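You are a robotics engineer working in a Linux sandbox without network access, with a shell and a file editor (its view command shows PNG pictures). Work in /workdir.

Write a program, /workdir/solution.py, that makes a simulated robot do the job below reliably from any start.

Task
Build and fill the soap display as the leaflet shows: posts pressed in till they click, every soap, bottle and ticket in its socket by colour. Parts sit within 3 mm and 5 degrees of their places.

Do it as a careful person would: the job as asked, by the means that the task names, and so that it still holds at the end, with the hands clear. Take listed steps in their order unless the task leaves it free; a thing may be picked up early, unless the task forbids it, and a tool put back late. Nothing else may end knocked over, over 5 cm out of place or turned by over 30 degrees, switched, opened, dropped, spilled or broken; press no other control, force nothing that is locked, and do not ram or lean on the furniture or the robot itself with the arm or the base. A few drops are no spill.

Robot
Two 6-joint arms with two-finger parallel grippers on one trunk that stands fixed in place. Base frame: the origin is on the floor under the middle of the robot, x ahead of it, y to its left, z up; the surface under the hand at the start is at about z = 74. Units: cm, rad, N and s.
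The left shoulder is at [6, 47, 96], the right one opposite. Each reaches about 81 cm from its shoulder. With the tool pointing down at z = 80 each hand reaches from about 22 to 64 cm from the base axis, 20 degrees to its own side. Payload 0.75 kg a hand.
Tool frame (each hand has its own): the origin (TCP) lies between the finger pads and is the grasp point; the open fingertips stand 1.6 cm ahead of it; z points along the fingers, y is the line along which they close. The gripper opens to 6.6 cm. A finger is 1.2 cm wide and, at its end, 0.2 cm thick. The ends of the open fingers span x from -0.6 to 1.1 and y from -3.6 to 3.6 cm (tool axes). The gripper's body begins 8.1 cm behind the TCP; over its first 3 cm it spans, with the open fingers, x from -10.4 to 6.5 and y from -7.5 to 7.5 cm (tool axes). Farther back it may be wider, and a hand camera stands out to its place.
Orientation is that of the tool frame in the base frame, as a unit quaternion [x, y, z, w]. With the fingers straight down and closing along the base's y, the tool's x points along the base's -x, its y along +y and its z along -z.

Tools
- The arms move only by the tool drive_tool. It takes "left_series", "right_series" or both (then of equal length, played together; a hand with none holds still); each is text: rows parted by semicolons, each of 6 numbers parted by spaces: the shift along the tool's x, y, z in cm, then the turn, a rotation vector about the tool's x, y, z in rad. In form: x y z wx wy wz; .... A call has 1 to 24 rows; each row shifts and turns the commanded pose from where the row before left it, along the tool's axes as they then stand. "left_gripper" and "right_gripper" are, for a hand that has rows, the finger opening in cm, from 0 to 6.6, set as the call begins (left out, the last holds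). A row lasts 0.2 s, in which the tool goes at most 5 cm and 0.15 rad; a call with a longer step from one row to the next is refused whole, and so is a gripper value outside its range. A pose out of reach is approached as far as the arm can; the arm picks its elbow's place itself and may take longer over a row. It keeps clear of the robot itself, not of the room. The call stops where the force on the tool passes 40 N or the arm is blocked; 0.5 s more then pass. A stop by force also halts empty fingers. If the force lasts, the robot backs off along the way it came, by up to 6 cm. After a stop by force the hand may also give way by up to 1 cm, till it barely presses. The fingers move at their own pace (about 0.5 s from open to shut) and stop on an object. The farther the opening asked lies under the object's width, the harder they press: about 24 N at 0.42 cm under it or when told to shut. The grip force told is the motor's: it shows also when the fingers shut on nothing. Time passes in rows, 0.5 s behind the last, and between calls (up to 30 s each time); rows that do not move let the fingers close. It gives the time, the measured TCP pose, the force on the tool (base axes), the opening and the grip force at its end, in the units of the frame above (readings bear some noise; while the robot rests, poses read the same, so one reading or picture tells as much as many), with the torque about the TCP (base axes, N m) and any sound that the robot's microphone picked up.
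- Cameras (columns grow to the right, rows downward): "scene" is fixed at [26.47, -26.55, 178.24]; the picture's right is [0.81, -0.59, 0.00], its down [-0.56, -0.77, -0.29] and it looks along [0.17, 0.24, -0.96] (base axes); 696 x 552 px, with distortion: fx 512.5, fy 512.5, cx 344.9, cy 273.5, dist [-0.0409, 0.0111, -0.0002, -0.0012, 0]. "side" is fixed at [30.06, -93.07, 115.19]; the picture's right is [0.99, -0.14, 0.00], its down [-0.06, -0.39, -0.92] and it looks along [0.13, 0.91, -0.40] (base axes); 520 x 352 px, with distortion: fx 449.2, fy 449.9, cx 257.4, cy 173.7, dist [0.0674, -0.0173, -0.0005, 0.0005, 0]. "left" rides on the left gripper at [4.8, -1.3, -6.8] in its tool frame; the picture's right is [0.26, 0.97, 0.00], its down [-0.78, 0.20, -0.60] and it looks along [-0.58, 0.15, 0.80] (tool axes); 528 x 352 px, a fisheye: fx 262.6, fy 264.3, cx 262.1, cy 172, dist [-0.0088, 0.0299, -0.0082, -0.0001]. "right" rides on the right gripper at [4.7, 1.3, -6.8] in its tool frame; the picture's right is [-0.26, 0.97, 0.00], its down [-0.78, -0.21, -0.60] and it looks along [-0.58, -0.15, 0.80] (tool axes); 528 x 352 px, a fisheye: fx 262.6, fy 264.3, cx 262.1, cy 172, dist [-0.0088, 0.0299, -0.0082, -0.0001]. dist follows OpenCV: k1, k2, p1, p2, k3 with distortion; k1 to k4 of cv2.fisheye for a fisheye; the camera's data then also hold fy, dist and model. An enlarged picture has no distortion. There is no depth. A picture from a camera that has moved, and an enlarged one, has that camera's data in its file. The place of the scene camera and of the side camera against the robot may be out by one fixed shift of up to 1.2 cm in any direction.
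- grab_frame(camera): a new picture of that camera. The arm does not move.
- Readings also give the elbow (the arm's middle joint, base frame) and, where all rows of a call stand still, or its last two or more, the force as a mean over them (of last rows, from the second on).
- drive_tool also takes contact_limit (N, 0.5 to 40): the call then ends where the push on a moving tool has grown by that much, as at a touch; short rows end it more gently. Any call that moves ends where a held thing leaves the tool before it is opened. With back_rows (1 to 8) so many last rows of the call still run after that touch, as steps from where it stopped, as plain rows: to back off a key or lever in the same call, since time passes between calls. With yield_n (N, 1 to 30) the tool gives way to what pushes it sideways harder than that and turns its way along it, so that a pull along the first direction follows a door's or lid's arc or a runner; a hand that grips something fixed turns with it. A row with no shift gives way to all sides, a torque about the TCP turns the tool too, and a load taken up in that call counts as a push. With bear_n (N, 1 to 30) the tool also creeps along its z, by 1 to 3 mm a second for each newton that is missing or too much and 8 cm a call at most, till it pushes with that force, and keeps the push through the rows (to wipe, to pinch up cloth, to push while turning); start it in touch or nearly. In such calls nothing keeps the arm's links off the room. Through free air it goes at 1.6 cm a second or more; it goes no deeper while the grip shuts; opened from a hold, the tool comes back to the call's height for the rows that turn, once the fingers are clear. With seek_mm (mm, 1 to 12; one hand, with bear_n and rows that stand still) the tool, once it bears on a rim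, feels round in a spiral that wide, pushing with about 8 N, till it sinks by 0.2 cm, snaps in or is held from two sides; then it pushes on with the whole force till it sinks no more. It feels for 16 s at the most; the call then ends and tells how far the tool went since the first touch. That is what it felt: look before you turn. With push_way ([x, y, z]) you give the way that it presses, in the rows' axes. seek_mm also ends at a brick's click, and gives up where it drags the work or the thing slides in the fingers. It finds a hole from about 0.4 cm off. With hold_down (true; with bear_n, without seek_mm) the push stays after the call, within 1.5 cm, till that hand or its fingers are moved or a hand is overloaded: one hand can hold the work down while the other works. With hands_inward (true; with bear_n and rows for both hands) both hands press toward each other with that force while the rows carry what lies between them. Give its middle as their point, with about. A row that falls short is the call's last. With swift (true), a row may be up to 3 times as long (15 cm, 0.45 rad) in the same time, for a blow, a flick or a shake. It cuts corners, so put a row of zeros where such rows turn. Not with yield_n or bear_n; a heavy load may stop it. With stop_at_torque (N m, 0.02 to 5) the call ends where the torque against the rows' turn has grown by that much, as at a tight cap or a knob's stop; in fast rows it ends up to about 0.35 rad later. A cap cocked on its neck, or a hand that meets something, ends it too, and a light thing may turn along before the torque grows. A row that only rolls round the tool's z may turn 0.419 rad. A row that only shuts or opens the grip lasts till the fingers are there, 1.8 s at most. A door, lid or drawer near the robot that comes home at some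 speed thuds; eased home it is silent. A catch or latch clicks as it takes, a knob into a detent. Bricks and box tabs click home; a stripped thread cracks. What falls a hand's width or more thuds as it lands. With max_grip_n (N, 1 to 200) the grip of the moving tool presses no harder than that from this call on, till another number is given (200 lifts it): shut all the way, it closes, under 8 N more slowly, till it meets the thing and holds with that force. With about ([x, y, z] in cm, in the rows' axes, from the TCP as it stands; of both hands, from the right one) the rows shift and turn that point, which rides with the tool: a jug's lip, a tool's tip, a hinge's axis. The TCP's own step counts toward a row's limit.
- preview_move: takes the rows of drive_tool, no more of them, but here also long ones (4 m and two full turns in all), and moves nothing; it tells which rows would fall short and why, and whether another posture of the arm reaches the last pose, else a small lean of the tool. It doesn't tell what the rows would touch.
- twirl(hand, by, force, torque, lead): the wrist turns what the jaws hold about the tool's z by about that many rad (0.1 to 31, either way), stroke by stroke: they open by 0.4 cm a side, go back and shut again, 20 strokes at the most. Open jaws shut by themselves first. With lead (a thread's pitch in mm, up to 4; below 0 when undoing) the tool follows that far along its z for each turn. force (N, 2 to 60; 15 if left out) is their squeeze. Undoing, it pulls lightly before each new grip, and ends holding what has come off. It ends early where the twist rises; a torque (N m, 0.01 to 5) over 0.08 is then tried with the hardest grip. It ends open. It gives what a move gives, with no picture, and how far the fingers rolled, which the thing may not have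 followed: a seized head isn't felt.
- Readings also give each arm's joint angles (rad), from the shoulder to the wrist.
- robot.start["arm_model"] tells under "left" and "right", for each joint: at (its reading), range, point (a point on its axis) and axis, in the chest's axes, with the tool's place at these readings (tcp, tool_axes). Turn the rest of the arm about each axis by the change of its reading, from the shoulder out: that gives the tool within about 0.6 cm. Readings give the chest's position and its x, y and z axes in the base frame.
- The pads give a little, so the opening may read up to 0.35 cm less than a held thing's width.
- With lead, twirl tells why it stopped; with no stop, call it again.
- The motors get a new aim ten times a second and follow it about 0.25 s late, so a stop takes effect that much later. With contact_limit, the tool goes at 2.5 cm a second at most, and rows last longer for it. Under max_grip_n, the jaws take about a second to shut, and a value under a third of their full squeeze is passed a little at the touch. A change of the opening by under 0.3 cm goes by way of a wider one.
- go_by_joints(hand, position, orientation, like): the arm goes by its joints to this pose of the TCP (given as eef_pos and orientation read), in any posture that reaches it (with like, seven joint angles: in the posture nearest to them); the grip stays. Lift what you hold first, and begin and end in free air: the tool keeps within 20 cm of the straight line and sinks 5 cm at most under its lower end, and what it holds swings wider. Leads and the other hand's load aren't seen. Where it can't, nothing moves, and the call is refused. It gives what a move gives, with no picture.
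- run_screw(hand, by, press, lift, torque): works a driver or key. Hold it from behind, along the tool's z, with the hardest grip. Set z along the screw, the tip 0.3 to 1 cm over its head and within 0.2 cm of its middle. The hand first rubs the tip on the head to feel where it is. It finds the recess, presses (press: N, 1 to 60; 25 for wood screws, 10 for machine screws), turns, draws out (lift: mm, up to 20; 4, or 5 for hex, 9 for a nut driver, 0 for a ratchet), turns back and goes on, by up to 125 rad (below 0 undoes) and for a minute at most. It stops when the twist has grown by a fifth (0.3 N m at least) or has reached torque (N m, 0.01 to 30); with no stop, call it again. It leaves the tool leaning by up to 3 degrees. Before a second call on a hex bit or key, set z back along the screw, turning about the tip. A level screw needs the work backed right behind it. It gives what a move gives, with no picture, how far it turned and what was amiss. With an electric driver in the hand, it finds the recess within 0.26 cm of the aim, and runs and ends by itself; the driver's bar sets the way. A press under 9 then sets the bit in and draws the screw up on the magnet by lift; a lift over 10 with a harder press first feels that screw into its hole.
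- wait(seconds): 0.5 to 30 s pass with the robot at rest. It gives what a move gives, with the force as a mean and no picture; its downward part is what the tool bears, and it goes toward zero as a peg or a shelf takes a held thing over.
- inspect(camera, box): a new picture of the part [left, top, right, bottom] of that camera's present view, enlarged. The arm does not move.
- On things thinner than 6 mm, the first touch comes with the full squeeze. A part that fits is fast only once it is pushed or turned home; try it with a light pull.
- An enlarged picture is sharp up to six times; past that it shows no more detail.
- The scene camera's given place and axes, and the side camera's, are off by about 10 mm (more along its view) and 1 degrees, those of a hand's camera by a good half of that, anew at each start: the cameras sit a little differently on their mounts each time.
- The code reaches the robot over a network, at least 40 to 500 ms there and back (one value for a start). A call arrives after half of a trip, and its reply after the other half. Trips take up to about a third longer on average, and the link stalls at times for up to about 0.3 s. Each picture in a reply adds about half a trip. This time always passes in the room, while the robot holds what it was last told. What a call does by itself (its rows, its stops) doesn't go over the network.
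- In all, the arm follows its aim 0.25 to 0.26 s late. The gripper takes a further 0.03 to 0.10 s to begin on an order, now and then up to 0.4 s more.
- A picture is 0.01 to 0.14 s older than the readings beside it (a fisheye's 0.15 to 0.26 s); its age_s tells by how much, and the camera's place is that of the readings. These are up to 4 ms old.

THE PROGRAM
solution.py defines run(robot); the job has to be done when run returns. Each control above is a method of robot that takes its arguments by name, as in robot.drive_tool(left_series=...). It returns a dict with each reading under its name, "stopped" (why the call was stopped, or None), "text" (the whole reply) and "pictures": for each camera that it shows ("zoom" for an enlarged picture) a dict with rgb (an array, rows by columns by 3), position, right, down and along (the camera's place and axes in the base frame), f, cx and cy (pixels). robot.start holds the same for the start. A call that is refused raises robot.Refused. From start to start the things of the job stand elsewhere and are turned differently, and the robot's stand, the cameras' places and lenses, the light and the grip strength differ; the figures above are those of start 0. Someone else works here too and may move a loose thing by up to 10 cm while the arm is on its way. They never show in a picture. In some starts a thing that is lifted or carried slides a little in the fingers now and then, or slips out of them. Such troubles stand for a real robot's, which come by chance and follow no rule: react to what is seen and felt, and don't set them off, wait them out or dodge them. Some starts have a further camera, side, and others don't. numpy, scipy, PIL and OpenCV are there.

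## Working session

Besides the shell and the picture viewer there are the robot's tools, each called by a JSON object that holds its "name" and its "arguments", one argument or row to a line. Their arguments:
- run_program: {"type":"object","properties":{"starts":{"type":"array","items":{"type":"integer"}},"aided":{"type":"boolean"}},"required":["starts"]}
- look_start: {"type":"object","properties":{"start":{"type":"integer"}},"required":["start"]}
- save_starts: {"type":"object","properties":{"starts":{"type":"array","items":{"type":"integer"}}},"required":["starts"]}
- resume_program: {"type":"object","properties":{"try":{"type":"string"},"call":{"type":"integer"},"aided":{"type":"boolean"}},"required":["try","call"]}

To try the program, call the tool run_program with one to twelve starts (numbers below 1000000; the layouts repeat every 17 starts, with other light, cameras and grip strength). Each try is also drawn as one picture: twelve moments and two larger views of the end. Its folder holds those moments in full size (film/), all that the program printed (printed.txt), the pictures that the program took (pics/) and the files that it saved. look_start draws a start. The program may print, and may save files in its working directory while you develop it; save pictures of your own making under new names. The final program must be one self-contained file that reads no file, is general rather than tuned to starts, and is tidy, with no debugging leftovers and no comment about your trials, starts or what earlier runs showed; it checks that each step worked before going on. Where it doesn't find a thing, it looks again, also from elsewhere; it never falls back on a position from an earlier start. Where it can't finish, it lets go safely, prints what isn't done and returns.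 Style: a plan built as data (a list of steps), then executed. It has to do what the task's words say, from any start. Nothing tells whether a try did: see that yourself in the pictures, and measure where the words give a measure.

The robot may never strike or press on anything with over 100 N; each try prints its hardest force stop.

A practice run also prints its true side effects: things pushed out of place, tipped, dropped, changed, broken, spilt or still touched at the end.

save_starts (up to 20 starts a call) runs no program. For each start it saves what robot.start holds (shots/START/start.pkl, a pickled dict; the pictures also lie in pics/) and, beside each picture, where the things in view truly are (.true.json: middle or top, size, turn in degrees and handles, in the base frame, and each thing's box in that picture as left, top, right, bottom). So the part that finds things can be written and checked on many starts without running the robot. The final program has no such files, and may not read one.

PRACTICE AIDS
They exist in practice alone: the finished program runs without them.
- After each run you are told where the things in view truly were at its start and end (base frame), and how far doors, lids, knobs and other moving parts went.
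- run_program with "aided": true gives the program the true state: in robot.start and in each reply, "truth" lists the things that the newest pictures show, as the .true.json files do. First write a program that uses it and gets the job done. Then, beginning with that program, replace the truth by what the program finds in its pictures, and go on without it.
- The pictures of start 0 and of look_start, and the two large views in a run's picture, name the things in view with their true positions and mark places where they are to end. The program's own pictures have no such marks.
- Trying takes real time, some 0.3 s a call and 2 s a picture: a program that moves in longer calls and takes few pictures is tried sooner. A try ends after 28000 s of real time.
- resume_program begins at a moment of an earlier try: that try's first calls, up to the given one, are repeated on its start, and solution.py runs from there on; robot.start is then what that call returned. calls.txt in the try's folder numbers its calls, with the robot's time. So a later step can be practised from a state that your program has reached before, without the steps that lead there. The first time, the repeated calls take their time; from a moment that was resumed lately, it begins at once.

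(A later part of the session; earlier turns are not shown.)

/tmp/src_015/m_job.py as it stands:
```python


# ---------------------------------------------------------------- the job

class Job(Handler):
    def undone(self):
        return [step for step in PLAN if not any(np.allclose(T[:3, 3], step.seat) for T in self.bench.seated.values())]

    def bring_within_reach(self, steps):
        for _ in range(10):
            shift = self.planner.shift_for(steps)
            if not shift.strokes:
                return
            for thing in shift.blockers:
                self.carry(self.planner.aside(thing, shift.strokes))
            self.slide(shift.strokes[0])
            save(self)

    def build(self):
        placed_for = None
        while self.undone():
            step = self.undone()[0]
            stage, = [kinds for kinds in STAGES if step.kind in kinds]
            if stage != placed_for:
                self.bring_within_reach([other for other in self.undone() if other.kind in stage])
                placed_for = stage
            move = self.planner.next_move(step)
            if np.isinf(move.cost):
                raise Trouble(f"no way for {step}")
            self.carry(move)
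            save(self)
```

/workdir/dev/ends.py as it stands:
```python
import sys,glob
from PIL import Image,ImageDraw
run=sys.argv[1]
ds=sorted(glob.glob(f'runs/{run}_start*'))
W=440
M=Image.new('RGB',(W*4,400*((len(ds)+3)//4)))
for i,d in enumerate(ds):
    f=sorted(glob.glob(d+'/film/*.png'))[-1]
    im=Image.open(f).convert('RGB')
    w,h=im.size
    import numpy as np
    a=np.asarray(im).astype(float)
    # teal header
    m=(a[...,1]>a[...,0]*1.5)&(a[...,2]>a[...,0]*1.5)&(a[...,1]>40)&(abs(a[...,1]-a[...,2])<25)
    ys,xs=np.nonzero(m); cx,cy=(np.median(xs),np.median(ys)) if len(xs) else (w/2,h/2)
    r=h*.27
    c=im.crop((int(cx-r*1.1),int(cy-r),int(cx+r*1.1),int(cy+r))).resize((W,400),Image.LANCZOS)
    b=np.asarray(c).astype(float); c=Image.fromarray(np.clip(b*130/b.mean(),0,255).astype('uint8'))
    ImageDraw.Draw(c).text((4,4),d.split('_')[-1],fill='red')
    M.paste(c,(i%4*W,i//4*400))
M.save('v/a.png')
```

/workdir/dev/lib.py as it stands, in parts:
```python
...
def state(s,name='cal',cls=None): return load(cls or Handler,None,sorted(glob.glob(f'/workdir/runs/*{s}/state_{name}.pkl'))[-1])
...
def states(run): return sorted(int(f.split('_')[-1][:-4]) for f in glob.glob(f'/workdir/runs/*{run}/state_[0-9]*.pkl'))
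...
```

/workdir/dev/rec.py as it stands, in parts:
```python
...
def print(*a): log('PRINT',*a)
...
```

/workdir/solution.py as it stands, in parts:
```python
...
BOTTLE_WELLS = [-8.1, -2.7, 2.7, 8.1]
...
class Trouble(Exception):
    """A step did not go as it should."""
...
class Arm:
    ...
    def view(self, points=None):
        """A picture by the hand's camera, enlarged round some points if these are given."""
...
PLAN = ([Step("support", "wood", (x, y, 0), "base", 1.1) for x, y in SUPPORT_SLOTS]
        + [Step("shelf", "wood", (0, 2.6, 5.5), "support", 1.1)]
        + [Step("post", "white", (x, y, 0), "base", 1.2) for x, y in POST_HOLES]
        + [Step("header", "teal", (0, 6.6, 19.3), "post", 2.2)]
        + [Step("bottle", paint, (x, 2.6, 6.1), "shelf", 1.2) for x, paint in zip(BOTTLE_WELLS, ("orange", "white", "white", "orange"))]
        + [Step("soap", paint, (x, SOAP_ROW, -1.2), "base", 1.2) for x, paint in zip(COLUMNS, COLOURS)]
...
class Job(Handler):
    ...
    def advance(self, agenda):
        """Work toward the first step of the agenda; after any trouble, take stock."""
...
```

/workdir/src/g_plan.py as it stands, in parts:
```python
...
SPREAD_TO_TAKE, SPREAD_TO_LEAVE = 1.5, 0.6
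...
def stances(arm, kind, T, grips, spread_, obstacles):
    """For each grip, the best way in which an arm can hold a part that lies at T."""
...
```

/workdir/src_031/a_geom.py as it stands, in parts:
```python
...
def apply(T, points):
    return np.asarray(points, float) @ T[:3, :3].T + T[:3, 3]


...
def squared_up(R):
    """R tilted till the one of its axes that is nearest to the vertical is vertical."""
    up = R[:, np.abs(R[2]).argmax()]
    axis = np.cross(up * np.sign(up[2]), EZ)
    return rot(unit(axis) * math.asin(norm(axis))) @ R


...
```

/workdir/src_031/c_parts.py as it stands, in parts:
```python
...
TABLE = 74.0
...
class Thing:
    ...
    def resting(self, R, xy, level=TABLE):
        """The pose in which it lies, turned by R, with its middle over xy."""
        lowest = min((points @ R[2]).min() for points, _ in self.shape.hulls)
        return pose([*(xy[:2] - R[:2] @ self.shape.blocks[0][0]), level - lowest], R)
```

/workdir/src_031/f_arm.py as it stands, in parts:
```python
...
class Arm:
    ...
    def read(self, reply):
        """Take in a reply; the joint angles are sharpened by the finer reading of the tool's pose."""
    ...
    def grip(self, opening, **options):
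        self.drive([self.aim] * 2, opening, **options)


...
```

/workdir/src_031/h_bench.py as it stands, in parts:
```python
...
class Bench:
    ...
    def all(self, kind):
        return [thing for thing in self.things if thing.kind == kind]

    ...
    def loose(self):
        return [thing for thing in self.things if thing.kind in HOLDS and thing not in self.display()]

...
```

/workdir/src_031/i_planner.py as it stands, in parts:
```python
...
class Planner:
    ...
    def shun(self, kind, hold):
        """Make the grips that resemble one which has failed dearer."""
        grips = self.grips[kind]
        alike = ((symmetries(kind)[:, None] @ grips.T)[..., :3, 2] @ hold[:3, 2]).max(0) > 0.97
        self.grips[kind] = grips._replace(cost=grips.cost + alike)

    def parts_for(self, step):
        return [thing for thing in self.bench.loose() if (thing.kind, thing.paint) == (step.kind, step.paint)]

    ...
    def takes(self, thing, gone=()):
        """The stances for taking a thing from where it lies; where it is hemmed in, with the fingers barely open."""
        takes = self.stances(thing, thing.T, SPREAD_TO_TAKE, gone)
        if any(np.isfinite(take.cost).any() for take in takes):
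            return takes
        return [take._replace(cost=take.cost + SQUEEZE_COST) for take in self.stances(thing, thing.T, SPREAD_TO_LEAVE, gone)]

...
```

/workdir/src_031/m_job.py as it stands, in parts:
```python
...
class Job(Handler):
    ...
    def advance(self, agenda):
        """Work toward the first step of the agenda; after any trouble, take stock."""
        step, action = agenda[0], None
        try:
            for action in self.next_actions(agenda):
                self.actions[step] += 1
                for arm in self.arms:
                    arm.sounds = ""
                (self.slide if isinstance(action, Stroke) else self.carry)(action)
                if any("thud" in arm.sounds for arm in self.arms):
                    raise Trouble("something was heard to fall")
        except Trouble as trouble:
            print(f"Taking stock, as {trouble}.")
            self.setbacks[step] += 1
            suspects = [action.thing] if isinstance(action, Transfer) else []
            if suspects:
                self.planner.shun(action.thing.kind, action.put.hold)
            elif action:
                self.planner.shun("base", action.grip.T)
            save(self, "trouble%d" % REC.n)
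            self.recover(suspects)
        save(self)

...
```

```bash
cd /workdir && python3 - <<'E'
s=open('src/m_job.py').read()
old='''                self.planner.shun("base", action.grip.T)
'''
new=old+'''            elif self.setbacks[step] == 2:  # its part may lie otherwise than was thought
                suspects = self.planner.parts_for(step)
'''
assert s.count(old)==1; open('src/m_job.py','w').write(s.replace(old,new))
E
cat > /tmp/t2.py <<'E'
exec(open('/workdir/dev/sim.py').read().split("if __name__")[0])
new=pinches_more
def old(T,widths,obstacles): return np.zeros(len(T),bool)
def counts(f):
    global pinches_more
    out=[]
    for pinches_more in (old,new):
        st=f();out.append((sum(int(np.isfinite(t.cost).sum()) for t in st),round(min(float(t.cost.min()) for t in st),2)))
    return out
for s in ('301','278'):
    w=state('start'+s,'cal',Job);b=w.bench;b.top=None;p=w.planner
    if s=='301':
        sh,=b.all('shelf');su=b.all('support')[1];T0=su.T
        for x in (9,0):
            su.T=su.resting(squared_up(T0[:3,:3]),apply(sh.T,np.array([x,0,0.])),TABLE+1.8)
            print('on shelf',x,counts(lambda:p.takes(su)))
            for pinches_more in (old,new):
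                print('   lowest tip over the shelf',[round(float((su.T@t.hold[np.isfinite(t.cost)]@np.array([.35,0,1.6,1]))[:,2].min(initial=99)-TABLE-1.8),2) for t in p.takes(su)])
        su.T=T0
    for t in b.loose():
        c=counts(lambda:p.takes(t))
        if c[0]!=c[1]: print(s,'take',t,c)
    w=state('start'+s,str(states('030_start'+s)[-1]),Job);b=w.bench;p=w.planner
    done=b.done()
    for t,st in done[::-1]:
        c=counts(lambda:p.stances(t,t.T,SPREAD_TO_LEAVE))
        if c[0]!=c[1]: print(s,'put',t,c)
        b.things.remove(t)
    print(s,'checked',len(done),flush=True)
E
timeout 100 python3 /tmp/t2.py; cat /tmp/simout.txt
```

```text
on shelf 9 [(394, 0.0), (250, 0.0)]
   lowest tip over the shelf [-0.34, -0.35]
   lowest tip over the shelf [0.56, 0.55]
on shelf 0 [(420, 0.03), (276, 0.03)]
   lowest tip over the shelf [-0.35, -0.35]
   lowest tip over the shelf [0.55, 0.55]
301 checked 20
278 checked 20
```

```bash
cd /workdir && python3 dev/strip.py && diff solution_031.py.bak solution.py; python3 -m pyflakes solution.py 2>&1 | head; python3 -c "import solution; print('import ok')"; cp solution.py solution_032.py.bak
cat > /tmp/t3.py <<'E'
exec(open('/workdir/dev/sim.py').read().split("if __name__")[0])
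w=state('start301','cal',Job)
for k in('setbacks','actions','strokes'): setattr(w,k,Counter())
def save(*a): pass
class REC: n=0
def dead(ag): raise Trouble('no way')
w.next_actions=dead; w.recover=lambda s: print('recover',[str(t) for t in s])
for _ in range(3): w.advance([PLAN[2]])
E
python3 /tmp/t3.py; sleep 60; cat /tmp/simout.txt; ls runs | grep -oE "start[0-9]+" | sed s/start// | sort -n | uniq | awk '$1>290' | tr '\n' ' '
```

```text
never used set()
undefined set()
2383 lines; longest 138
1069a1070,1078
> def pinches_more(T, widths, obstacles):
>     """For each tool pose, whether the fingertips would catch something else as they shut on a part of that width."""
>     caught = np.zeros(len(T), bool)
>     for width in np.unique(widths):
>         local, halves = stacked(finger_boxes(max(width - 0.6, 0))[:4])
>         caught[widths == width] = clearance(T[widths == width, None] @ local, halves, obstacles, 0.3) < 0.1
>     return caught
> 
> 
1081c1090,1091
<         cost[ok] += np.where((room > 1.0) & (body > 0.6), excess(room, 3.0, 1.5), np.inf)
---
>         alone = ~pinches_more(T @ holds[ok], np.broadcast_to(grips.width, ok.shape)[ok], obstacles)
>         cost[ok] += np.where((room > 1.0) & (body > 0.6) & alone, excess(room, 3.0, 1.5), np.inf)
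2323a2334,2335
>             elif self.setbacks[step] == 2:  # its part may lie otherwise than was thought
>                 suspects = self.planner.parts_for(step)
python3.13: No module named pyflakes
import ok
Taking stock, as no way.
recover []
Taking stock, as no way.
recover ['wood shelf']
Taking stock, as no way.
recover []
298/9 ~su su ~su su sh ~po L L L po po he BO SO TI (38 4 169) 55s
285/13 L su ~su su sh L ~po L R L po po he BO ~SO so TI (43 2 178) 70s
291 292 293 294 298 300 301 302 304 311 313 315 317 318 
```

{"name": "run_program", "arguments": {
  "starts": [318,295,296,297,299,303,305,306,309,319,332,335]
}}

```text
start 318: the program ran to its end; ended at 1549 s after 1218 calls; force stops 0; side effects: none; picture: runs/032_start318/film.png
truly, at the start (base frame, cm): display base middle [47.4, 4.5, 75.1], turned 91.0 degrees; shelf support middle [34.7, -31.8, 74.6], turned 98.0 degrees; shelf support middle [42.4, -31.0, 74.6], turned 86.0 degrees; bottle shelf middle [31.2, 0.0, 74.9], turned -88.0 degrees; header board middle [58.0, -28.0, 77.9], turned -90.0 degrees; pink soap box middle [61.1, 4.9, 77.3], turned 150.0 degrees; pink price ticket middle [36.7, 22.5, 76.1], turned -90.0 degrees; yellow soap box middle [57.1, 27.8, 77.3], turned -138.0 degrees; yellow price ticket middle [48.1, 22.5, 76.1], turned -90.0 degrees; green soap box middle [60.6, 15.8, 77.3], turned -97.0 degrees; green price ticket middle [40.5, 22.5, 76.1], turned -90.0 degrees; blue soap box middle [35.4, 33.5, 77.3], turned 95.0 degrees; blue price ticket middle [32.9, 22.5, 76.1], turned -90.0 degrees; purple soap box middle [43.3, 33.3, 77.3], turned 36.0 degrees; purple price ticket middle [44.3, 22.5, 76.1], turned -90.0 degrees; orange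 hand wash bottle middle [46.9, 39.3, 78.6], turned 97.0 degrees
truly, at the end (base frame, cm): display base middle [40.2, 6.8, 75.1], turned 172.0 degrees; shelf support middle [27.7, 6.0, 78.9], turned -8.0 degrees; shelf support middle [51.9, 2.4, 78.9], turned 172.0 degrees; bottle shelf middle [39.8, 4.1, 82.6], turned -9.0 degrees; header board middle [39.3, 0.2, 99.0], turned 172.0 degrees; pink soap box middle [51.7, 8.0, 78.3], turned -9.0 degrees; pink price ticket middle [52.2, 11.8, 76.7], turned 171.0 degrees; yellow soap box middle [46.2, 8.8, 78.3], turned 172.0 degrees; yellow price ticket middle [46.7, 12.6, 76.7], turned 172.0 degrees; green soap box middle [40.7, 9.6, 78.3], turned 172.0 degrees; green price ticket middle [41.2, 13.4, 76.7], turned -9.0 degrees; blue soap box middle [35.0, 10.5, 78.3], turned 171.0 degrees; blue price ticket middle [35.6, 14.2, 76.7], turned -8.0 degrees; purple soap box middle [29.5, 11.3, 78.3], turned 172.0 degrees; purple price ticket middle [30.1, 15.0, 76.7], turned 172.0 degrees; orange hand wash bottle middle [31.8, 5.3, 86.9], turned 108.0 degrees
Taking stock, as the pink soap is no longer where it was.
The display is built and filled.

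start 295: the program ran to its end; ended at 1425 s after 1091 calls; force stops 0; side effects: none; picture: runs/032_start295/film.png
truly, at the start (base frame, cm): display base middle [52.7, -2.3, 75.1], turned -99.0 degrees; shelf support middle [32.7, -37.9, 74.6], turned 101.0 degrees; shelf support middle [49.5, -36.9, 74.6], turned 112.0 degrees; bottle shelf middle [31.9, -5.7, 74.9], turned -91.0 degrees; header board middle [58.0, -33.0, 77.9], turned -90.0 degrees; pink soap box middle [50.7, 28.9, 77.3], turned 102.0 degrees; pink price ticket middle [36.7, 17.5, 76.1], turned -90.0 degrees; yellow soap box middle [54.9, 17.5, 77.3], turned -134.0 degrees; yellow price ticket middle [48.1, 17.5, 76.1], turned -90.0 degrees; green soap box middle [58.8, 27.7, 77.3], turned -92.0 degrees; green price ticket middle [40.5, 17.5, 76.1], turned -90.0 degrees; blue soap box middle [29.1, 33.6, 77.3], turned 140.0 degrees; blue price ticket middle [32.9, 17.5, 76.1], turned -90.0 degrees; purple soap box middle [44.9, 32.8, 77.3], turned -136.0 degrees; purple price ticket middle [44.3, 17.5, 76.1], turned -90.0 degrees; orange hand wash bottle middle [42.5, 25.6, 78.6], turned -173.0 degrees
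truly, at the end (base frame, cm): display base middle [45.7, -4.0, 75.1], turned -121.0 degrees; shelf support middle [54.4, 5.1, 78.9], turned 58.0 degrees; shelf support middle [41.5, -15.8, 78.9], turned 58.0 degrees; bottle shelf middle [48.0, -5.3, 82.6], turned -122.0 degrees; header board middle [51.3, -7.6, 99.0], turned -121.0 degrees; pink soap box middle [49.1, 7.0, 78.3], turned 59.0 degrees; pink price ticket middle [45.9, 9.0, 76.7], turned 58.0 degrees; yellow soap box middle [46.2, 2.2, 78.3], turned -121.0 degrees; yellow price ticket middle [43.0, 4.3, 76.7], turned -121.0 degrees; green soap box middle [43.3, -2.5, 78.3], turned -121.0 degrees; green price ticket middle [40.0, -0.6, 76.7], turned -122.0 degrees; blue soap box middle [40.4, -7.3, 78.3], turned -121.0 degrees; blue price ticket middle [37.1, -5.3, 76.7], turned 58.0 degrees; purple soap box middle [37.4, -12.1, 78.3], turned -121.0 degrees; purple price ticket middle [34.2, -10.1, 76.7], turned -122.0 degrees; orange hand wash bottle middle [43.8, -12.3, 86.9], turned 165.0 degrees
The display is built and filled.

start 296: the program ran to its end; ended at 1778 s after 1165 calls; force stops 0; side effects: none; picture: runs/032_start296/film.png
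truly, at the start (base frame, cm): display base middle [46.6, 9.0, 75.1], turned -95.0 degrees; shelf support middle [32.9, -31.5, 74.6], turned 112.0 degrees; shelf support middle [42.6, -30.2, 74.6], turned 98.0 degrees; bottle shelf middle [28.0, 3.9, 74.9], turned -91.0 degrees; header board middle [58.0, -23.0, 77.9], turned -90.0 degrees; pink soap box middle [52.8, 42.2, 77.3], turned -20.0 degrees; pink price ticket middle [36.7, 27.5, 76.1], turned -90.0 degrees; yellow soap box middle [28.8, 47.8, 77.3], turned -19.0 degrees; yellow price ticket middle [48.1, 27.5, 76.1], turned -90.0 degrees; green soap box middle [32.9, 35.3, 77.3], turned 153.0 degrees; green price ticket middle [40.5, 27.5, 76.1], turned -90.0 degrees; blue soap box middle [65.7, 19.6, 77.3], turned -139.0 degrees; blue price ticket middle [32.9, 27.5, 76.1], turned -90.0 degrees; purple soap box middle [30.0, 21.9, 77.3], turned -60.0 degrees; purple price ticket middle [44.3, 27.5, 76.1], turned -90.0 degrees; orange hand wash bottle middle [44.2, 47.6, 78.6], turned 0.0 degrees
truly, at the end (base frame, cm): display base middle [42.6, 4.1, 75.1], turned -114.0 degrees; shelf support middle [40.0, -8.2, 78.9], turned 66.0 degrees; shelf support middle [50.0, 14.3, 78.9], turned 66.0 degrees; bottle shelf middle [45.0, 3.1, 82.6], turned -114.0 degrees; header board middle [48.6, 1.4, 99.0], turned -114.0 degrees; pink soap box middle [44.5, 15.5, 78.3], turned -114.0 degrees; pink price ticket middle [41.0, 17.1, 76.7], turned 66.0 degrees; yellow soap box middle [42.2, 10.4, 78.3], turned 66.0 degrees; yellow price ticket middle [38.7, 12.0, 76.7], turned -114.0 degrees; green soap box middle [40.0, 5.3, 78.3], turned -112.0 degrees; green price ticket middle [36.5, 6.8, 76.7], turned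 67.0 degrees; blue soap box middle [37.7, 0.2, 78.3], turned -113.0 degrees; blue price ticket middle [34.2, 1.7, 76.7], turned 66.0 degrees; purple soap box middle [35.5, -4.9, 78.3], turned 67.0 degrees; purple price ticket middle [32.0, -3.4, 76.7], turned 66.0 degrees; orange hand wash bottle middle [48.3, 10.4, 86.9], turned -34.0 degrees
The display is built and filled.

start 297: the program ran to its end; ended at 1250 s after 1031 calls; force stops 0; side effects: none; picture: runs/032_start297/film.png
truly, at the start (base frame, cm): display base middle [49.3, -1.6, 75.1], turned -84.0 degrees; shelf support middle [33.3, -41.9, 74.6], turned 110.0 degrees; shelf support middle [46.9, -40.0, 74.6], turned 109.0 degrees; bottle shelf middle [32.5, -1.3, 74.9], turned -93.0 degrees; header board middle [58.0, -33.0, 77.9], turned -90.0 degrees; pink soap box middle [56.2, 27.9, 77.3], turned 171.0 degrees; pink price ticket middle [36.7, 17.5, 76.1], turned -90.0 degrees; yellow soap box middle [37.9, 28.8, 77.3], turned -40.0 degrees; yellow price ticket middle [48.1, 17.5, 76.1], turned -90.0 degrees; green soap box middle [57.2, 18.7, 77.3], turned -26.0 degrees; green price ticket middle [40.5, 17.5, 76.1], turned -90.0 degrees; blue soap box middle [28.9, 26.0, 77.3], turned -58.0 degrees; blue price ticket middle [32.9, 17.5, 76.1], turned -90.0 degrees; purple soap box middle [50.0, 29.6, 77.3], turned -110.0 degrees; purple price ticket middle [44.3, 17.5, 76.1], turned -90.0 degrees; orange hand wash bottle middle [45.0, 37.6, 78.6], turned -110.0 degrees
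truly, at the end (base frame, cm): display base middle [41.4, 0.5, 75.1], turned -166.0 degrees; shelf support middle [30.1, -5.0, 78.9], turned 14.0 degrees; shelf support middle [54.0, 0.9, 78.9], turned 14.0 degrees; bottle shelf middle [42.1, -2.1, 82.6], turned -166.0 degrees; header board middle [43.0, -5.9, 99.0], turned -166.0 degrees; pink soap box middle [51.6, 5.9, 78.3], turned -166.0 degrees; pink price ticket middle [50.7, 9.6, 76.7], turned 14.0 degrees; yellow soap box middle [46.1, 4.6, 78.3], turned -167.0 degrees; yellow price ticket middle [45.2, 8.3, 76.7], turned -166.0 degrees; green soap box middle [40.7, 3.2, 78.3], turned -166.0 degrees; green price ticket middle [39.7, 6.9, 76.7], turned -166.0 degrees; blue soap box middle [35.3, 2.0, 78.3], turned 14.0 degrees; blue price ticket middle [34.4, 5.6, 76.7], turned 14.0 degrees; purple soap box middle [29.9, 0.6, 78.3], turned -166.0 degrees; purple price ticket middle [28.9, 4.3, 76.7], turned -166.0 degrees; orange hand wash bottle middle [50.0, -0.1, 86.9], turned -117.0 degrees
The display is built and filled.

start 299: the program ran to its end; ended at 1411 s after 1044 calls; force stops 0; side effects: none; picture: runs/032_start299/film.png
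truly, at the start (base frame, cm): display base middle [52.3, -3.1, 75.1], turned -99.0 degrees; shelf support middle [30.9, -41.3, 74.6], turned 108.0 degrees; shelf support middle [50.8, -39.2, 74.6], turned 75.0 degrees; bottle shelf middle [32.2, -0.2, 74.9], turned -84.0 degrees; header board middle [58.0, -33.0, 77.9], turned -90.0 degrees; pink soap box middle [48.9, 29.4, 77.3], turned 169.0 degrees; pink price ticket middle [36.7, 17.5, 76.1], turned -90.0 degrees; yellow soap box middle [29.0, 31.5, 77.3], turned -8.0 degrees; yellow price ticket middle [48.1, 17.5, 76.1], turned -90.0 degrees; green soap box middle [60.3, 37.8, 77.3], turned -94.0 degrees; green price ticket middle [40.5, 17.5, 76.1], turned -90.0 degrees; blue soap box middle [52.6, 16.7, 77.3], turned 139.0 degrees; blue price ticket middle [32.9, 17.5, 76.1], turned -90.0 degrees; purple soap box middle [59.5, 17.5, 77.3], turned 39.0 degrees; purple price ticket middle [44.3, 17.5, 76.1], turned -90.0 degrees; orange hand wash bottle middle [53.4, 38.9, 78.6], turned -162.0 degrees
truly, at the end (base frame, cm): display base middle [41.0, 1.6, 75.1], turned -168.0 degrees; shelf support middle [29.5, -3.6, 78.9], turned 12.0 degrees; shelf support middle [53.5, 1.6, 78.9], turned 12.0 degrees; bottle shelf middle [41.5, -1.0, 82.6], turned -168.0 degrees; header board middle [42.3, -4.9, 99.0], turned -168.0 degrees; pink soap box middle [51.4, 6.7, 78.3], turned -168.0 degrees; pink price ticket middle [50.5, 10.5, 76.7], turned 12.0 degrees; yellow soap box middle [45.8, 5.6, 78.3], turned -168.0 degrees; yellow price ticket middle [45.1, 9.3, 76.7], turned -168.0 degrees; green soap box middle [40.3, 4.4, 78.3], turned -168.0 degrees; green price ticket middle [39.6, 8.1, 76.7],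 turned -168.0 degrees; blue soap box middle [34.9, 3.2, 78.3], turned 12.0 degrees; blue price ticket middle [34.1, 6.9, 76.7], turned 12.0 degrees; purple soap box middle [29.5, 2.0, 78.3], turned 12.0 degrees; purple price ticket middle [28.6, 5.8, 76.7], turned -168.0 degrees; orange hand wash bottle middle [49.4, 0.8, 86.9], turned -170.0 degrees
Taking stock, as the white post has slipped out of the fingers.
The display is built and filled.

start 303: the program ran to its end; ended at 1482 s after 1090 calls; force stops 0; side effects: none; picture: runs/032_start303/film.png
truly, at the start (base frame, cm): display base middle [48.7, -3.8, 75.1], turned -91.0 degrees; shelf support middle [34.1, -42.8, 74.6], turned 130.0 degrees; shelf support middle [52.0, -38.3, 74.6], turned 84.0 degrees; bottle shelf middle [32.2, -4.1, 74.9], turned -88.0 degrees; header board middle [58.0, -33.0, 77.9], turned -90.0 degrees; pink soap box middle [57.2, 24.5, 77.3], turned -78.0 degrees; pink price ticket middle [36.7, 17.5, 76.1], turned -90.0 degrees; yellow soap box middle [59.4, 17.9, 77.3], turned 56.0 degrees; yellow price ticket middle [48.1, 17.5, 76.1], turned -90.0 degrees; green soap box middle [48.8, 25.9, 77.3], turned -139.0 degrees; green price ticket middle [40.5, 17.5, 76.1], turned -90.0 degrees; blue soap box middle [40.3, 29.3, 77.3], turned -124.0 degrees; blue price ticket middle [32.9, 17.5, 76.1], turned -90.0 degrees; purple soap box middle [53.2, 17.7, 77.3], turned 41.0 degrees; purple price ticket middle [44.3, 17.5, 76.1], turned -90.0 degrees; orange hand wash bottle middle [50.8, 33.3, 78.6], turned -3.0 degrees
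truly, at the end (base frame, cm): display base middle [44.7, -3.5, 75.1], turned -122.0 degrees; shelf support middle [40.4, -15.3, 78.9], turned 58.0 degrees; shelf support middle [53.4, 5.5, 78.9], turned 58.0 degrees; bottle shelf middle [46.9, -4.9, 82.6], turned -122.0 degrees; header board middle [50.2, -7.0, 99.0], turned -122.0 degrees; pink soap box middle [48.2, 7.5, 78.3], turned -121.0 degrees; pink price ticket middle [44.9, 9.5, 76.7], turned 58.0 degrees; yellow soap box middle [45.2, 2.7, 78.3], turned 58.0 degrees; yellow price ticket middle [42.0, 4.8, 76.7], turned -122.0 degrees; green soap box middle [42.2, -1.9, 78.3], turned -122.0 degrees; green price ticket middle [39.0, 0.0, 76.7], turned 58.0 degrees; blue soap box middle [39.3, -6.7, 78.3], turned 58.0 degrees; blue price ticket middle [36.0, -4.7, 76.7], turned 58.0 degrees; purple soap box middle [36.3, -11.6, 78.3], turned 58.0 degrees; purple price ticket middle [33.1, -9.5, 76.7], turned -122.0 degrees; orange hand wash bottle middle [42.7, -11.8, 86.9], turned 14.0 degrees
Taking stock, as there is no way to bring the white post to its seat.
The display is built and filled.

start 305: the program ran to its end; ended at 1731 s after 1133 calls; force stops 0; side effects: none; picture: runs/032_start305/film.png
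truly, at the start (base frame, cm): display base middle [44.3, -9.3, 75.1], turned -93.0 degrees; shelf support middle [30.6, -43.2, 74.6], turned 94.0 degrees; shelf support middle [43.3, -44.4, 74.6], turned 116.0 degrees; bottle shelf middle [28.8, -5.3, 74.9], turned -84.0 degrees; header board middle [53.0, -38.0, 77.9], turned -90.0 degrees; pink soap box middle [37.1, 30.9, 77.3], turned 40.0 degrees; pink price ticket middle [31.7, 12.5, 76.1], turned -90.0 degrees; yellow soap box middle [49.9, 9.4, 77.3], turned 178.0 degrees; yellow price ticket middle [43.1, 12.5, 76.1], turned -90.0 degrees; green soap box middle [54.6, 16.7, 77.3], turned 87.0 degrees; green price ticket middle [35.5, 12.5, 76.1], turned -90.0 degrees; blue soap box middle [55.5, 31.7, 77.3], turned -15.0 degrees; blue price ticket middle [27.9, 12.5, 76.1], turned -90.0 degrees; purple soap box middle [37.3, 21.7, 77.3], turned 1.0 degrees; purple price ticket middle [39.3, 12.5, 76.1], turned -90.0 degrees; orange hand wash bottle middle [46.4, 24.6, 78.6], turned 80.0 degrees
truly, at the end (base frame, cm): display base middle [41.9, -5.8, 75.1], turned -173.0 degrees; shelf support middle [54.4, -6.9, 78.9], turned 7.0 degrees; shelf support middle [30.0, -9.9, 78.9], turned 7.0 degrees; bottle shelf middle [42.3, -8.5, 82.6], turned -173.0 degrees; header board middle [42.8, -12.4, 99.0], turned -173.0 degrees; pink soap box middle [52.7, -1.6, 78.3], turned -173.0 degrees; pink price ticket middle [52.2, 2.2, 76.7], turned 7.0 degrees; yellow soap box middle [47.2, -2.3, 78.3], turned -173.0 degrees; yellow price ticket middle [46.6, 1.6, 76.7], turned -173.0 degrees; green soap box middle [41.6, -2.9, 78.3], turned 7.0 degrees; green price ticket middle [41.1, 0.8, 76.7], turned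 7.0 degrees; blue soap box middle [36.1, -3.6, 78.3], turned 7.0 degrees; blue price ticket middle [35.6, 0.2, 76.7], turned 7.0 degrees; purple soap box middle [30.5, -4.3, 78.3], turned 7.0 degrees; purple price ticket middle [30.0, -0.5, 76.7], turned -173.0 degrees; orange hand wash bottle middle [34.2, -9.5, 86.9], turned 147.0 degrees
The display is built and filled.

start 306: the program ran to its end; ended at 1587 s after 1083 calls; force stops 0; side effects: none; picture: runs/032_start306/film.png
truly, at the start (base frame, cm): display base middle [50.8, -6.7, 75.1], turned -87.0 degrees; shelf support middle [35.2, -40.3, 74.6], turned 117.0 degrees; shelf support middle [45.7, -45.1, 74.6], turned 84.0 degrees; bottle shelf middle [33.6, -6.9, 74.9], turned 97.0 degrees; header board middle [58.0, -38.0, 77.9], turned -90.0 degrees; pink soap box middle [43.2, 24.6, 77.3], turned -72.0 degrees; pink price ticket middle [36.7, 12.5, 76.1], turned -90.0 degrees; yellow soap box middle [33.3, 23.4, 77.3], turned 20.0 degrees; yellow price ticket middle [48.1, 12.5, 76.1], turned -90.0 degrees; green soap box middle [56.2, 20.0, 77.3], turned 130.0 degrees; green price ticket middle [40.5, 12.5, 76.1], turned -90.0 degrees; blue soap box middle [63.4, 5.3, 77.3], turned -116.0 degrees; blue price ticket middle [32.9, 12.5, 76.1], turned -90.0 degrees; purple soap box middle [49.8, 25.5, 77.3], turned 37.0 degrees; purple price ticket middle [44.3, 12.5, 76.1], turned -90.0 degrees; orange hand wash bottle middle [62.4, 27.2, 78.6], turned 4.0 degrees
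truly, at the end (base frame, cm): display base middle [44.9, -0.2, 75.1], turned -172.0 degrees; shelf support middle [57.5, -1.1, 78.9], turned 8.0 degrees; shelf support middle [33.1, -4.5, 78.9], turned 8.0 degrees; bottle shelf middle [45.3, -2.7, 82.6], turned 8.0 degrees; header board middle [45.9, -6.7, 99.0], turned -172.0 degrees; pink soap box middle [55.7, 4.1, 78.3], turned -172.0 degrees; pink price ticket middle [55.1, 7.9, 76.7], turned -172.0 degrees; yellow soap box middle [50.2, 3.4, 78.3], turned -172.0 degrees; yellow price ticket middle [49.5, 7.2, 76.7], turned -172.0 degrees; green soap box middle [44.6, 2.6, 78.3], turned 7.0 degrees; green price ticket middle [44.0, 6.4, 76.7], turned -172.0 degrees; blue soap box middle [39.1, 1.8, 78.3], turned 8.0 degrees; blue price ticket middle [38.5, 5.6, 76.7], turned 8.0 degrees; purple soap box middle [33.5, 1.1, 78.3], turned 8.0 degrees; purple price ticket middle [33.0, 4.9, 76.7], turned -172.0 degrees; orange hand wash bottle middle [37.3, -3.9, 86.9], turned 51.0 degrees
The display is built and filled.

start 309: the program ran to its end; ended at 1488 s after 1090 calls; force stops 0; side effects: none; picture: runs/032_start309/film.png
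truly, at the start (base frame, cm): display base middle [53.5, -4.0, 75.1], turned -90.0 degrees; shelf support middle [35.6, -38.8, 74.6], turned 74.0 degrees; shelf support middle [50.3, -39.7, 74.6], turned 72.0 degrees; bottle shelf middle [34.3, -2.3, 74.9], turned -91.0 degrees; header board middle [58.0, -33.0, 77.9], turned -90.0 degrees; pink soap box middle [65.2, 35.3, 77.3], turned -60.0 degrees; pink price ticket middle [36.7, 17.5, 76.1], turned -90.0 degrees; yellow soap box middle [29.3, 36.1, 77.3], turned -7.0 degrees; yellow price ticket middle [48.1, 17.5, 76.1], turned -90.0 degrees; green soap box middle [58.1, 18.6, 77.3], turned -121.0 degrees; green price ticket middle [40.5, 17.5, 76.1], turned -90.0 degrees; blue soap box middle [41.2, 9.2, 77.3], turned 83.0 degrees; blue price ticket middle [32.9, 17.5, 76.1], turned -90.0 degrees; purple soap box middle [62.6, 29.4, 77.3], turned -22.0 degrees; purple price ticket middle [44.3, 17.5, 76.1], turned -90.0 degrees; orange hand wash bottle middle [42.5, 35.4, 78.6], turned 135.0 degrees
truly, at the end (base frame, cm): display base middle [48.9, -3.8, 75.1], turned -110.0 degrees; shelf support middle [47.1, -16.2, 78.9], turned 70.0 degrees; shelf support middle [55.5, 6.9, 78.9], turned 70.0 degrees; bottle shelf middle [51.3, -4.7, 82.6], turned -110.0 degrees; header board middle [55.1, -6.0, 99.0], turned -110.0 degrees; pink soap box middle [50.1, 7.7, 78.3], turned -110.0 degrees; pink price ticket middle [46.5, 9.0, 76.7], turned 70.0 degrees; yellow soap box middle [48.1, 2.4, 78.3], turned 70.0 degrees; yellow price ticket middle [44.5, 3.8, 76.7], turned -110.0 degrees; green soap box middle [46.2, -2.7, 78.3], turned -109.0 degrees; green price ticket middle [42.6, -1.5, 76.7],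 turned 70.0 degrees; blue soap box middle [44.3, -8.1, 78.3], turned 71.0 degrees; blue price ticket middle [40.7, -6.8, 76.7], turned 70.0 degrees; purple soap box middle [42.2, -13.3, 78.3], turned -110.0 degrees; purple price ticket middle [38.8, -12.0, 76.7], turned -110.0 degrees; orange hand wash bottle middle [54.1, 2.9, 86.9], turned 124.0 degrees
The display is built and filled.

start 319: the program ran to its end; ended at 1558 s after 1107 calls; force stops 0; side effects: none; picture: runs/032_start319/film.png
truly, at the start (base frame, cm): display base middle [54.8, 0.5, 75.1], turned 85.0 degrees; shelf support middle [38.5, -36.9, 74.6], turned 112.0 degrees; shelf support middle [51.9, -34.2, 74.6], turned 113.0 degrees; bottle shelf middle [36.7, 0.8, 74.9], turned 95.0 degrees; header board middle [63.0, -28.0, 77.9], turned -90.0 degrees; pink soap box middle [66.0, 21.0, 77.3], turned -34.0 degrees; pink price ticket middle [41.7, 22.5, 76.1], turned -90.0 degrees; yellow soap box middle [37.5, 32.9, 77.3], turned 5.0 degrees; yellow price ticket middle [53.1, 22.5, 76.1], turned -90.0 degrees; green soap box middle [62.9, 27.1, 77.3], turned -142.0 degrees; green price ticket middle [45.5, 22.5, 76.1], turned -90.0 degrees; blue soap box middle [45.5, 30.5, 77.3], turned -51.0 degrees; blue price ticket middle [37.9, 22.5, 76.1], turned -90.0 degrees; purple soap box middle [54.8, 27.3, 77.3], turned -1.0 degrees; purple price ticket middle [49.3, 22.5, 76.1], turned -90.0 degrees; orange hand wash bottle middle [61.8, 40.0, 78.6], turned 69.0 degrees
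truly, at the end (base frame, cm): display base middle [44.7, 5.4, 75.1], turned 174.0 degrees; shelf support middle [32.2, 4.1, 78.9], turned -6.0 degrees; shelf support middle [56.6, 1.4, 78.9], turned 174.0 degrees; bottle shelf middle [44.4, 2.7, 82.6], turned 173.0 degrees; header board middle [43.9, -1.2, 99.0], turned 174.0 degrees; pink soap box middle [56.1, 6.9, 78.3], turned -6.0 degrees; pink price ticket middle [56.6, 10.7, 76.7], turned 174.0 degrees; yellow soap box middle [50.6, 7.6, 78.3], turned -7.0 degrees; yellow price ticket middle [51.0, 11.4, 76.7], turned 174.0 degrees; green soap box middle [45.0, 8.2, 78.3], turned 173.0 degrees; green price ticket middle [45.4, 12.0, 76.7], turned 174.0 degrees; blue soap box middle [39.5, 8.8, 78.3], turned 174.0 degrees; blue price ticket middle [39.9, 12.6, 76.7], turned -6.0 degrees; purple soap box middle [33.9, 9.4, 78.3], turned -7.0 degrees; purple price ticket middle [34.3, 13.3, 76.7], turned 174.0 degrees; orange hand wash bottle middle [36.4, 3.6, 86.9], turned 43.0 degrees
The display is built and filled.

start 332: the program ran to its end; ended at 1449 s after 1103 calls; force stops 0; side effects: none; picture: runs/032_start332/film.png
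truly, at the start (base frame, cm): display base middle [49.8, 3.4, 75.1], turned 98.0 degrees; shelf support middle [34.9, -37.9, 74.6], turned 76.0 degrees; shelf support middle [50.4, -34.8, 74.6], turned 117.0 degrees; bottle shelf middle [31.8, -0.5, 74.9], turned 77.0 degrees; header board middle [58.0, -28.0, 77.9], turned -90.0 degrees; pink soap box middle [56.5, 28.1, 77.3], turned 82.0 degrees; pink price ticket middle [36.7, 22.5, 76.1], turned -90.0 degrees; yellow soap box middle [29.7, 43.5, 77.3], turned -19.0 degrees; yellow price ticket middle [48.1, 22.5, 76.1], turned -90.0 degrees; green soap box middle [41.2, 31.9, 77.3], turned -130.0 degrees; green price ticket middle [40.5, 22.5, 76.1], turned -90.0 degrees; blue soap box middle [30.4, 29.2, 77.3], turned 166.0 degrees; blue price ticket middle [32.9, 22.5, 76.1], turned -90.0 degrees; purple soap box middle [49.8, 30.2, 77.3], turned -51.0 degrees; purple price ticket middle [44.3, 22.5, 76.1], turned -90.0 degrees; orange hand wash bottle middle [44.6, 39.7, 78.6], turned -80.0 degrees
truly, at the end (base frame, cm): display base middle [39.5, 7.0, 75.1], turned 168.0 degrees; shelf support middle [51.1, 1.9, 78.9], turned 168.0 degrees; shelf support middle [27.0, 7.0, 78.9], turned -12.0 degrees; bottle shelf middle [39.1, 4.4, 82.6], turned 168.0 degrees; header board middle [38.3, 0.6, 99.0], turned 168.0 degrees; pink soap box middle [51.2, 7.6, 78.3], turned -12.0 degrees; pink price ticket middle [51.9, 11.3, 76.7], turned -12.0 degrees; yellow soap box middle [45.7, 8.7, 78.3], turned -12.0 degrees; yellow price ticket middle [46.4, 12.4, 76.7], turned 168.0 degrees; green soap box middle [40.2, 9.8, 78.3], turned -12.0 degrees; green price ticket middle [40.9, 13.6, 76.7], turned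 -12.0 degrees; blue soap box middle [34.7, 11.0, 78.3], turned 168.0 degrees; blue price ticket middle [35.4, 14.7, 76.7], turned -12.0 degrees; purple soap box middle [29.2, 12.1, 78.3], turned 168.0 degrees; purple price ticket middle [30.0, 15.9, 76.7], turned 168.0 degrees; orange hand wash bottle middle [46.9, 2.7, 86.9], turned -55.0 degrees
Taking stock, as the wood support has slipped out of the fingers.
The display is built and filled.

start 335: the program ran to its end; ended at 1805 s after 1293 calls; force stops 0; side effects: none; picture: runs/032_start335/film.png
truly, at the start (base frame, cm): display base middle [47.4, 4.5, 75.1], turned 91.0 degrees; shelf support middle [34.7, -31.8, 74.6], turned 98.0 degrees; shelf support middle [42.4, -31.0, 74.6], turned 86.0 degrees; bottle shelf middle [31.2, 0.0, 74.9], turned -88.0 degrees; header board middle [58.0, -28.0, 77.9], turned -90.0 degrees; pink soap box middle [61.1, 4.9, 77.3], turned 150.0 degrees; pink price ticket middle [36.7, 22.5, 76.1], turned -90.0 degrees; yellow soap box middle [57.1, 27.8, 77.3], turned -138.0 degrees; yellow price ticket middle [48.1, 22.5, 76.1], turned -90.0 degrees; green soap box middle [60.6, 15.8, 77.3], turned -97.0 degrees; green price ticket middle [40.5, 22.5, 76.1], turned -90.0 degrees; blue soap box middle [35.4, 33.5, 77.3], turned 95.0 degrees; blue price ticket middle [32.9, 22.5, 76.1], turned -90.0 degrees; purple soap box middle [43.3, 33.3, 77.3], turned 36.0 degrees; purple price ticket middle [44.3, 22.5, 76.1], turned -90.0 degrees; orange hand wash bottle middle [46.9, 39.3, 78.6], turned 97.0 degrees
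truly, at the end (base frame, cm): display base middle [41.6, 7.0, 75.1], turned 174.0 degrees; shelf support middle [29.1, 5.5, 78.9], turned 174.0 degrees; shelf support middle [53.5, 3.1, 78.9], turned 174.0 degrees; bottle shelf middle [41.3, 4.3, 82.6], turned -6.0 degrees; header board middle [40.8, 0.4, 99.0], turned 174.0 degrees; pink soap box middle [53.0, 8.7, 78.3], turned -6.0 degrees; pink price ticket middle [53.4, 12.5, 76.7], turned 174.0 degrees; yellow soap box middle [47.5, 9.2, 78.3], turned 174.0 degrees; yellow price ticket middle [47.8, 13.1, 76.7], turned 175.0 degrees; green soap box middle [41.8, 9.8, 78.3], turned 174.0 degrees; green price ticket middle [42.3, 13.6, 76.7], turned -6.0 degrees; blue soap box middle [36.3, 10.3, 78.3], turned -5.0 degrees; blue price ticket middle [36.6, 14.1, 76.7], turned -6.0 degrees; purple soap box middle [30.8, 10.9, 78.3], turned -6.0 degrees; purple price ticket middle [31.1, 14.7, 76.7], turned 174.0 degrees; orange hand wash bottle middle [33.3, 5.1, 86.9], turned 114.0 degrees
Taking stock, as the fingers did not close on the white post as they should.
The display is built and filled.
```

```bash
cd /workdir && cmp solution.py solution_032.py.bak && cmp solution.py runs/032_start335/solution.py && echo same && python3 dev/ends.py 032; grep -nE "open\(|pickle|#dev|log\(|snap\(|save\(|truth" solution.py | head
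python3 - <<'E'
import numpy as np
# true end positions: base, supports(2), shelf, header, then soap/ticket per colour, one orange bottle
D={318:"40.2 6.8 27.7 6.0 51.9 2.4 39.8 4.1 39.3 .2 51.7 8.0 52.2 11.8 46.2 8.8 46.7 12.6 40.7 9.6 41.2 13.4 35 10.5 35.6 14.2 29.5 11.3 30.1 15 31.8 5.3",
295:"45.7 -4 54.4 5.1 41.5 -15.8 48 -5.3 51.3 -7.6 49.1 7 45.9 9 46.2 2.2 43 4.3 43.3 -2.5 40 -.6 40.4 -7.3 37.1 -5.3 37.4 -12.1 34.2 -10.1 43.8 -12.3",
296:"42.6 4.1 40 -8.2 50 14.3 45 3.1 48.6 1.4 44.5 15.5 41 17.1 42.2 10.4 38.7 12 40 5.3 36.5 6.8 37.7 .2 34.2 1.7 35.5 -4.9 32 -3.4 48.3 10.4",
297:"41.4 .5 30.1 -5 54 .9 42.1 -2.1 43 -5.9 51.6 5.9 50.7 9.6 46.1 4.6 45.2 8.3 40.7 3.2 39.7 6.9 35.3 2 34.4 5.6 29.9 .6 28.9 4.3 50 -.1",
299:"41 1.6 29.5 -3.6 53.5 1.6 41.5 -1 42.3 -4.9 51.4 6.7 50.5 10.5 45.8 5.6 45.1 9.3 40.3 4.4 39.6 8.1 34.9 3.2 34.1 6.9 29.5 2 28.6 5.8 49.4 .8",
303:"44.7 -3.5 40.4 -15.3 53.4 5.5 46.9 -4.9 50.2 -7 48.2 7.5 44.9 9.5 45.2 2.7 42 4.8 42.2 -1.9 39 0 39.3 -6.7 36 -4.7 36.3 -11.6 33.1 -9.5 42.7 -11.8",
305:"41.9 -5.8 54.4 -6.9 30 -9.9 42.3 -8.5 42.8 -12.4 52.7 -1.6 52.2 2.2 47.2 -2.3 46.6 1.6 41.6 -2.9 41.1 .8 36.1 -3.6 35.6 .2 30.5 -4.3 30 -.5 34.2 -9.5",
306:"44.9 -.2 57.5 -1.1 33.1 -4.5 45.3 -2.7 45.9 -6.7 55.7 4.1 55.1 7.9 50.2 3.4 49.5 7.2 44.6 2.6 44 6.4 39.1 1.8 38.5 5.6 33.5 1.1 33 4.9 37.3 -3.9",
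309:"48.9 -3.8 47.1 -16.2 55.5 6.9 51.3 -4.7 55.1 -6 50.1 7.7 46.5 9 48.1 2.4 44.5 3.8 46.2 -2.7 42.6 -1.5 44.3 -8.1 40.7 -6.8 42.2 -13.3 38.8 -12 54.1 2.9",
319:"44.7 5.4 32.2 4.1 56.6 1.4 44.4 2.7 43.9 -1.2 56.1 6.9 56.6 10.7 50.6 7.6 51 11.4 45 8.2 45.4 12 39.5 8.8 39.9 12.6 33.9 9.4 34.3 13.3 36.4 3.6",
332:"39.5 7 51.1 1.9 27 7 39.1 4.4 38.3 .6 51.2 7.6 51.9 11.3 45.7 8.7 46.4 12.4 40.2 9.8 40.9 13.6 34.7 11 35.4 14.7 29.2 12.1 30 15.9 46.9 2.7",
335:"41.6 7 29.1 5.5 53.5 3.1 41.3 4.3 40.8 .4 53 8.7 53.4 12.5 47.5 9.2 47.8 13.1 41.8 9.8 42.3 13.6 36.3 10.3 36.6 14.1 30.8 10.9 31.1 14.7 33.3 5.1"}
import solution as S
for k,s in D.items():
    p=np.array(s.split(),float).view(complex);p=p[1:]-p[0]
    row=np.array([complex(x,y) for x in S.COLUMNS for y in (S.SOAP_ROW,S.TICKET_ROW)])
    r=(p[4:14]*row.conj()).sum();p=p*abs(r)/r
    want=np.r_[np.sign(p[:2].real)*12.3+2.6j,2.6j,6.6j,row,np.sign(p[14].real)*abs(S.BOTTLE_WELLS[0])+2.6j]
    e=abs(p-want);print(k,'worst mm',round(10*e.max(),1),e.argmax())
E
```

```text
same
422:    a, b, light = np.moveaxis(np.log(colours) @ OPPONENT.T, -1, 0)
437:    saturation = np.linalg.norm(np.log(pixels) @ OPPONENT[:2].T, axis=1)
733:                self.maps[paint] *= ramp(np.log(self.colours[..., 0]), 0.17, 0.3)
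749:        a, b, light = np.moveaxis(np.log(self.colours) @ OPPONENT.T, -1, 0)
318 worst mm 1.3 2
295 worst mm 1.6 3
296 worst mm 1.1 12
297 worst mm 1.5 9
299 worst mm 1.2 4
303 worst mm 1.2 12
305 worst mm 1.6 14
306 worst mm 1.9 10
309 worst mm 1.1 12
319 worst mm 1.4 12
332 worst mm 1.8 3
335 worst mm 1.6 3
```

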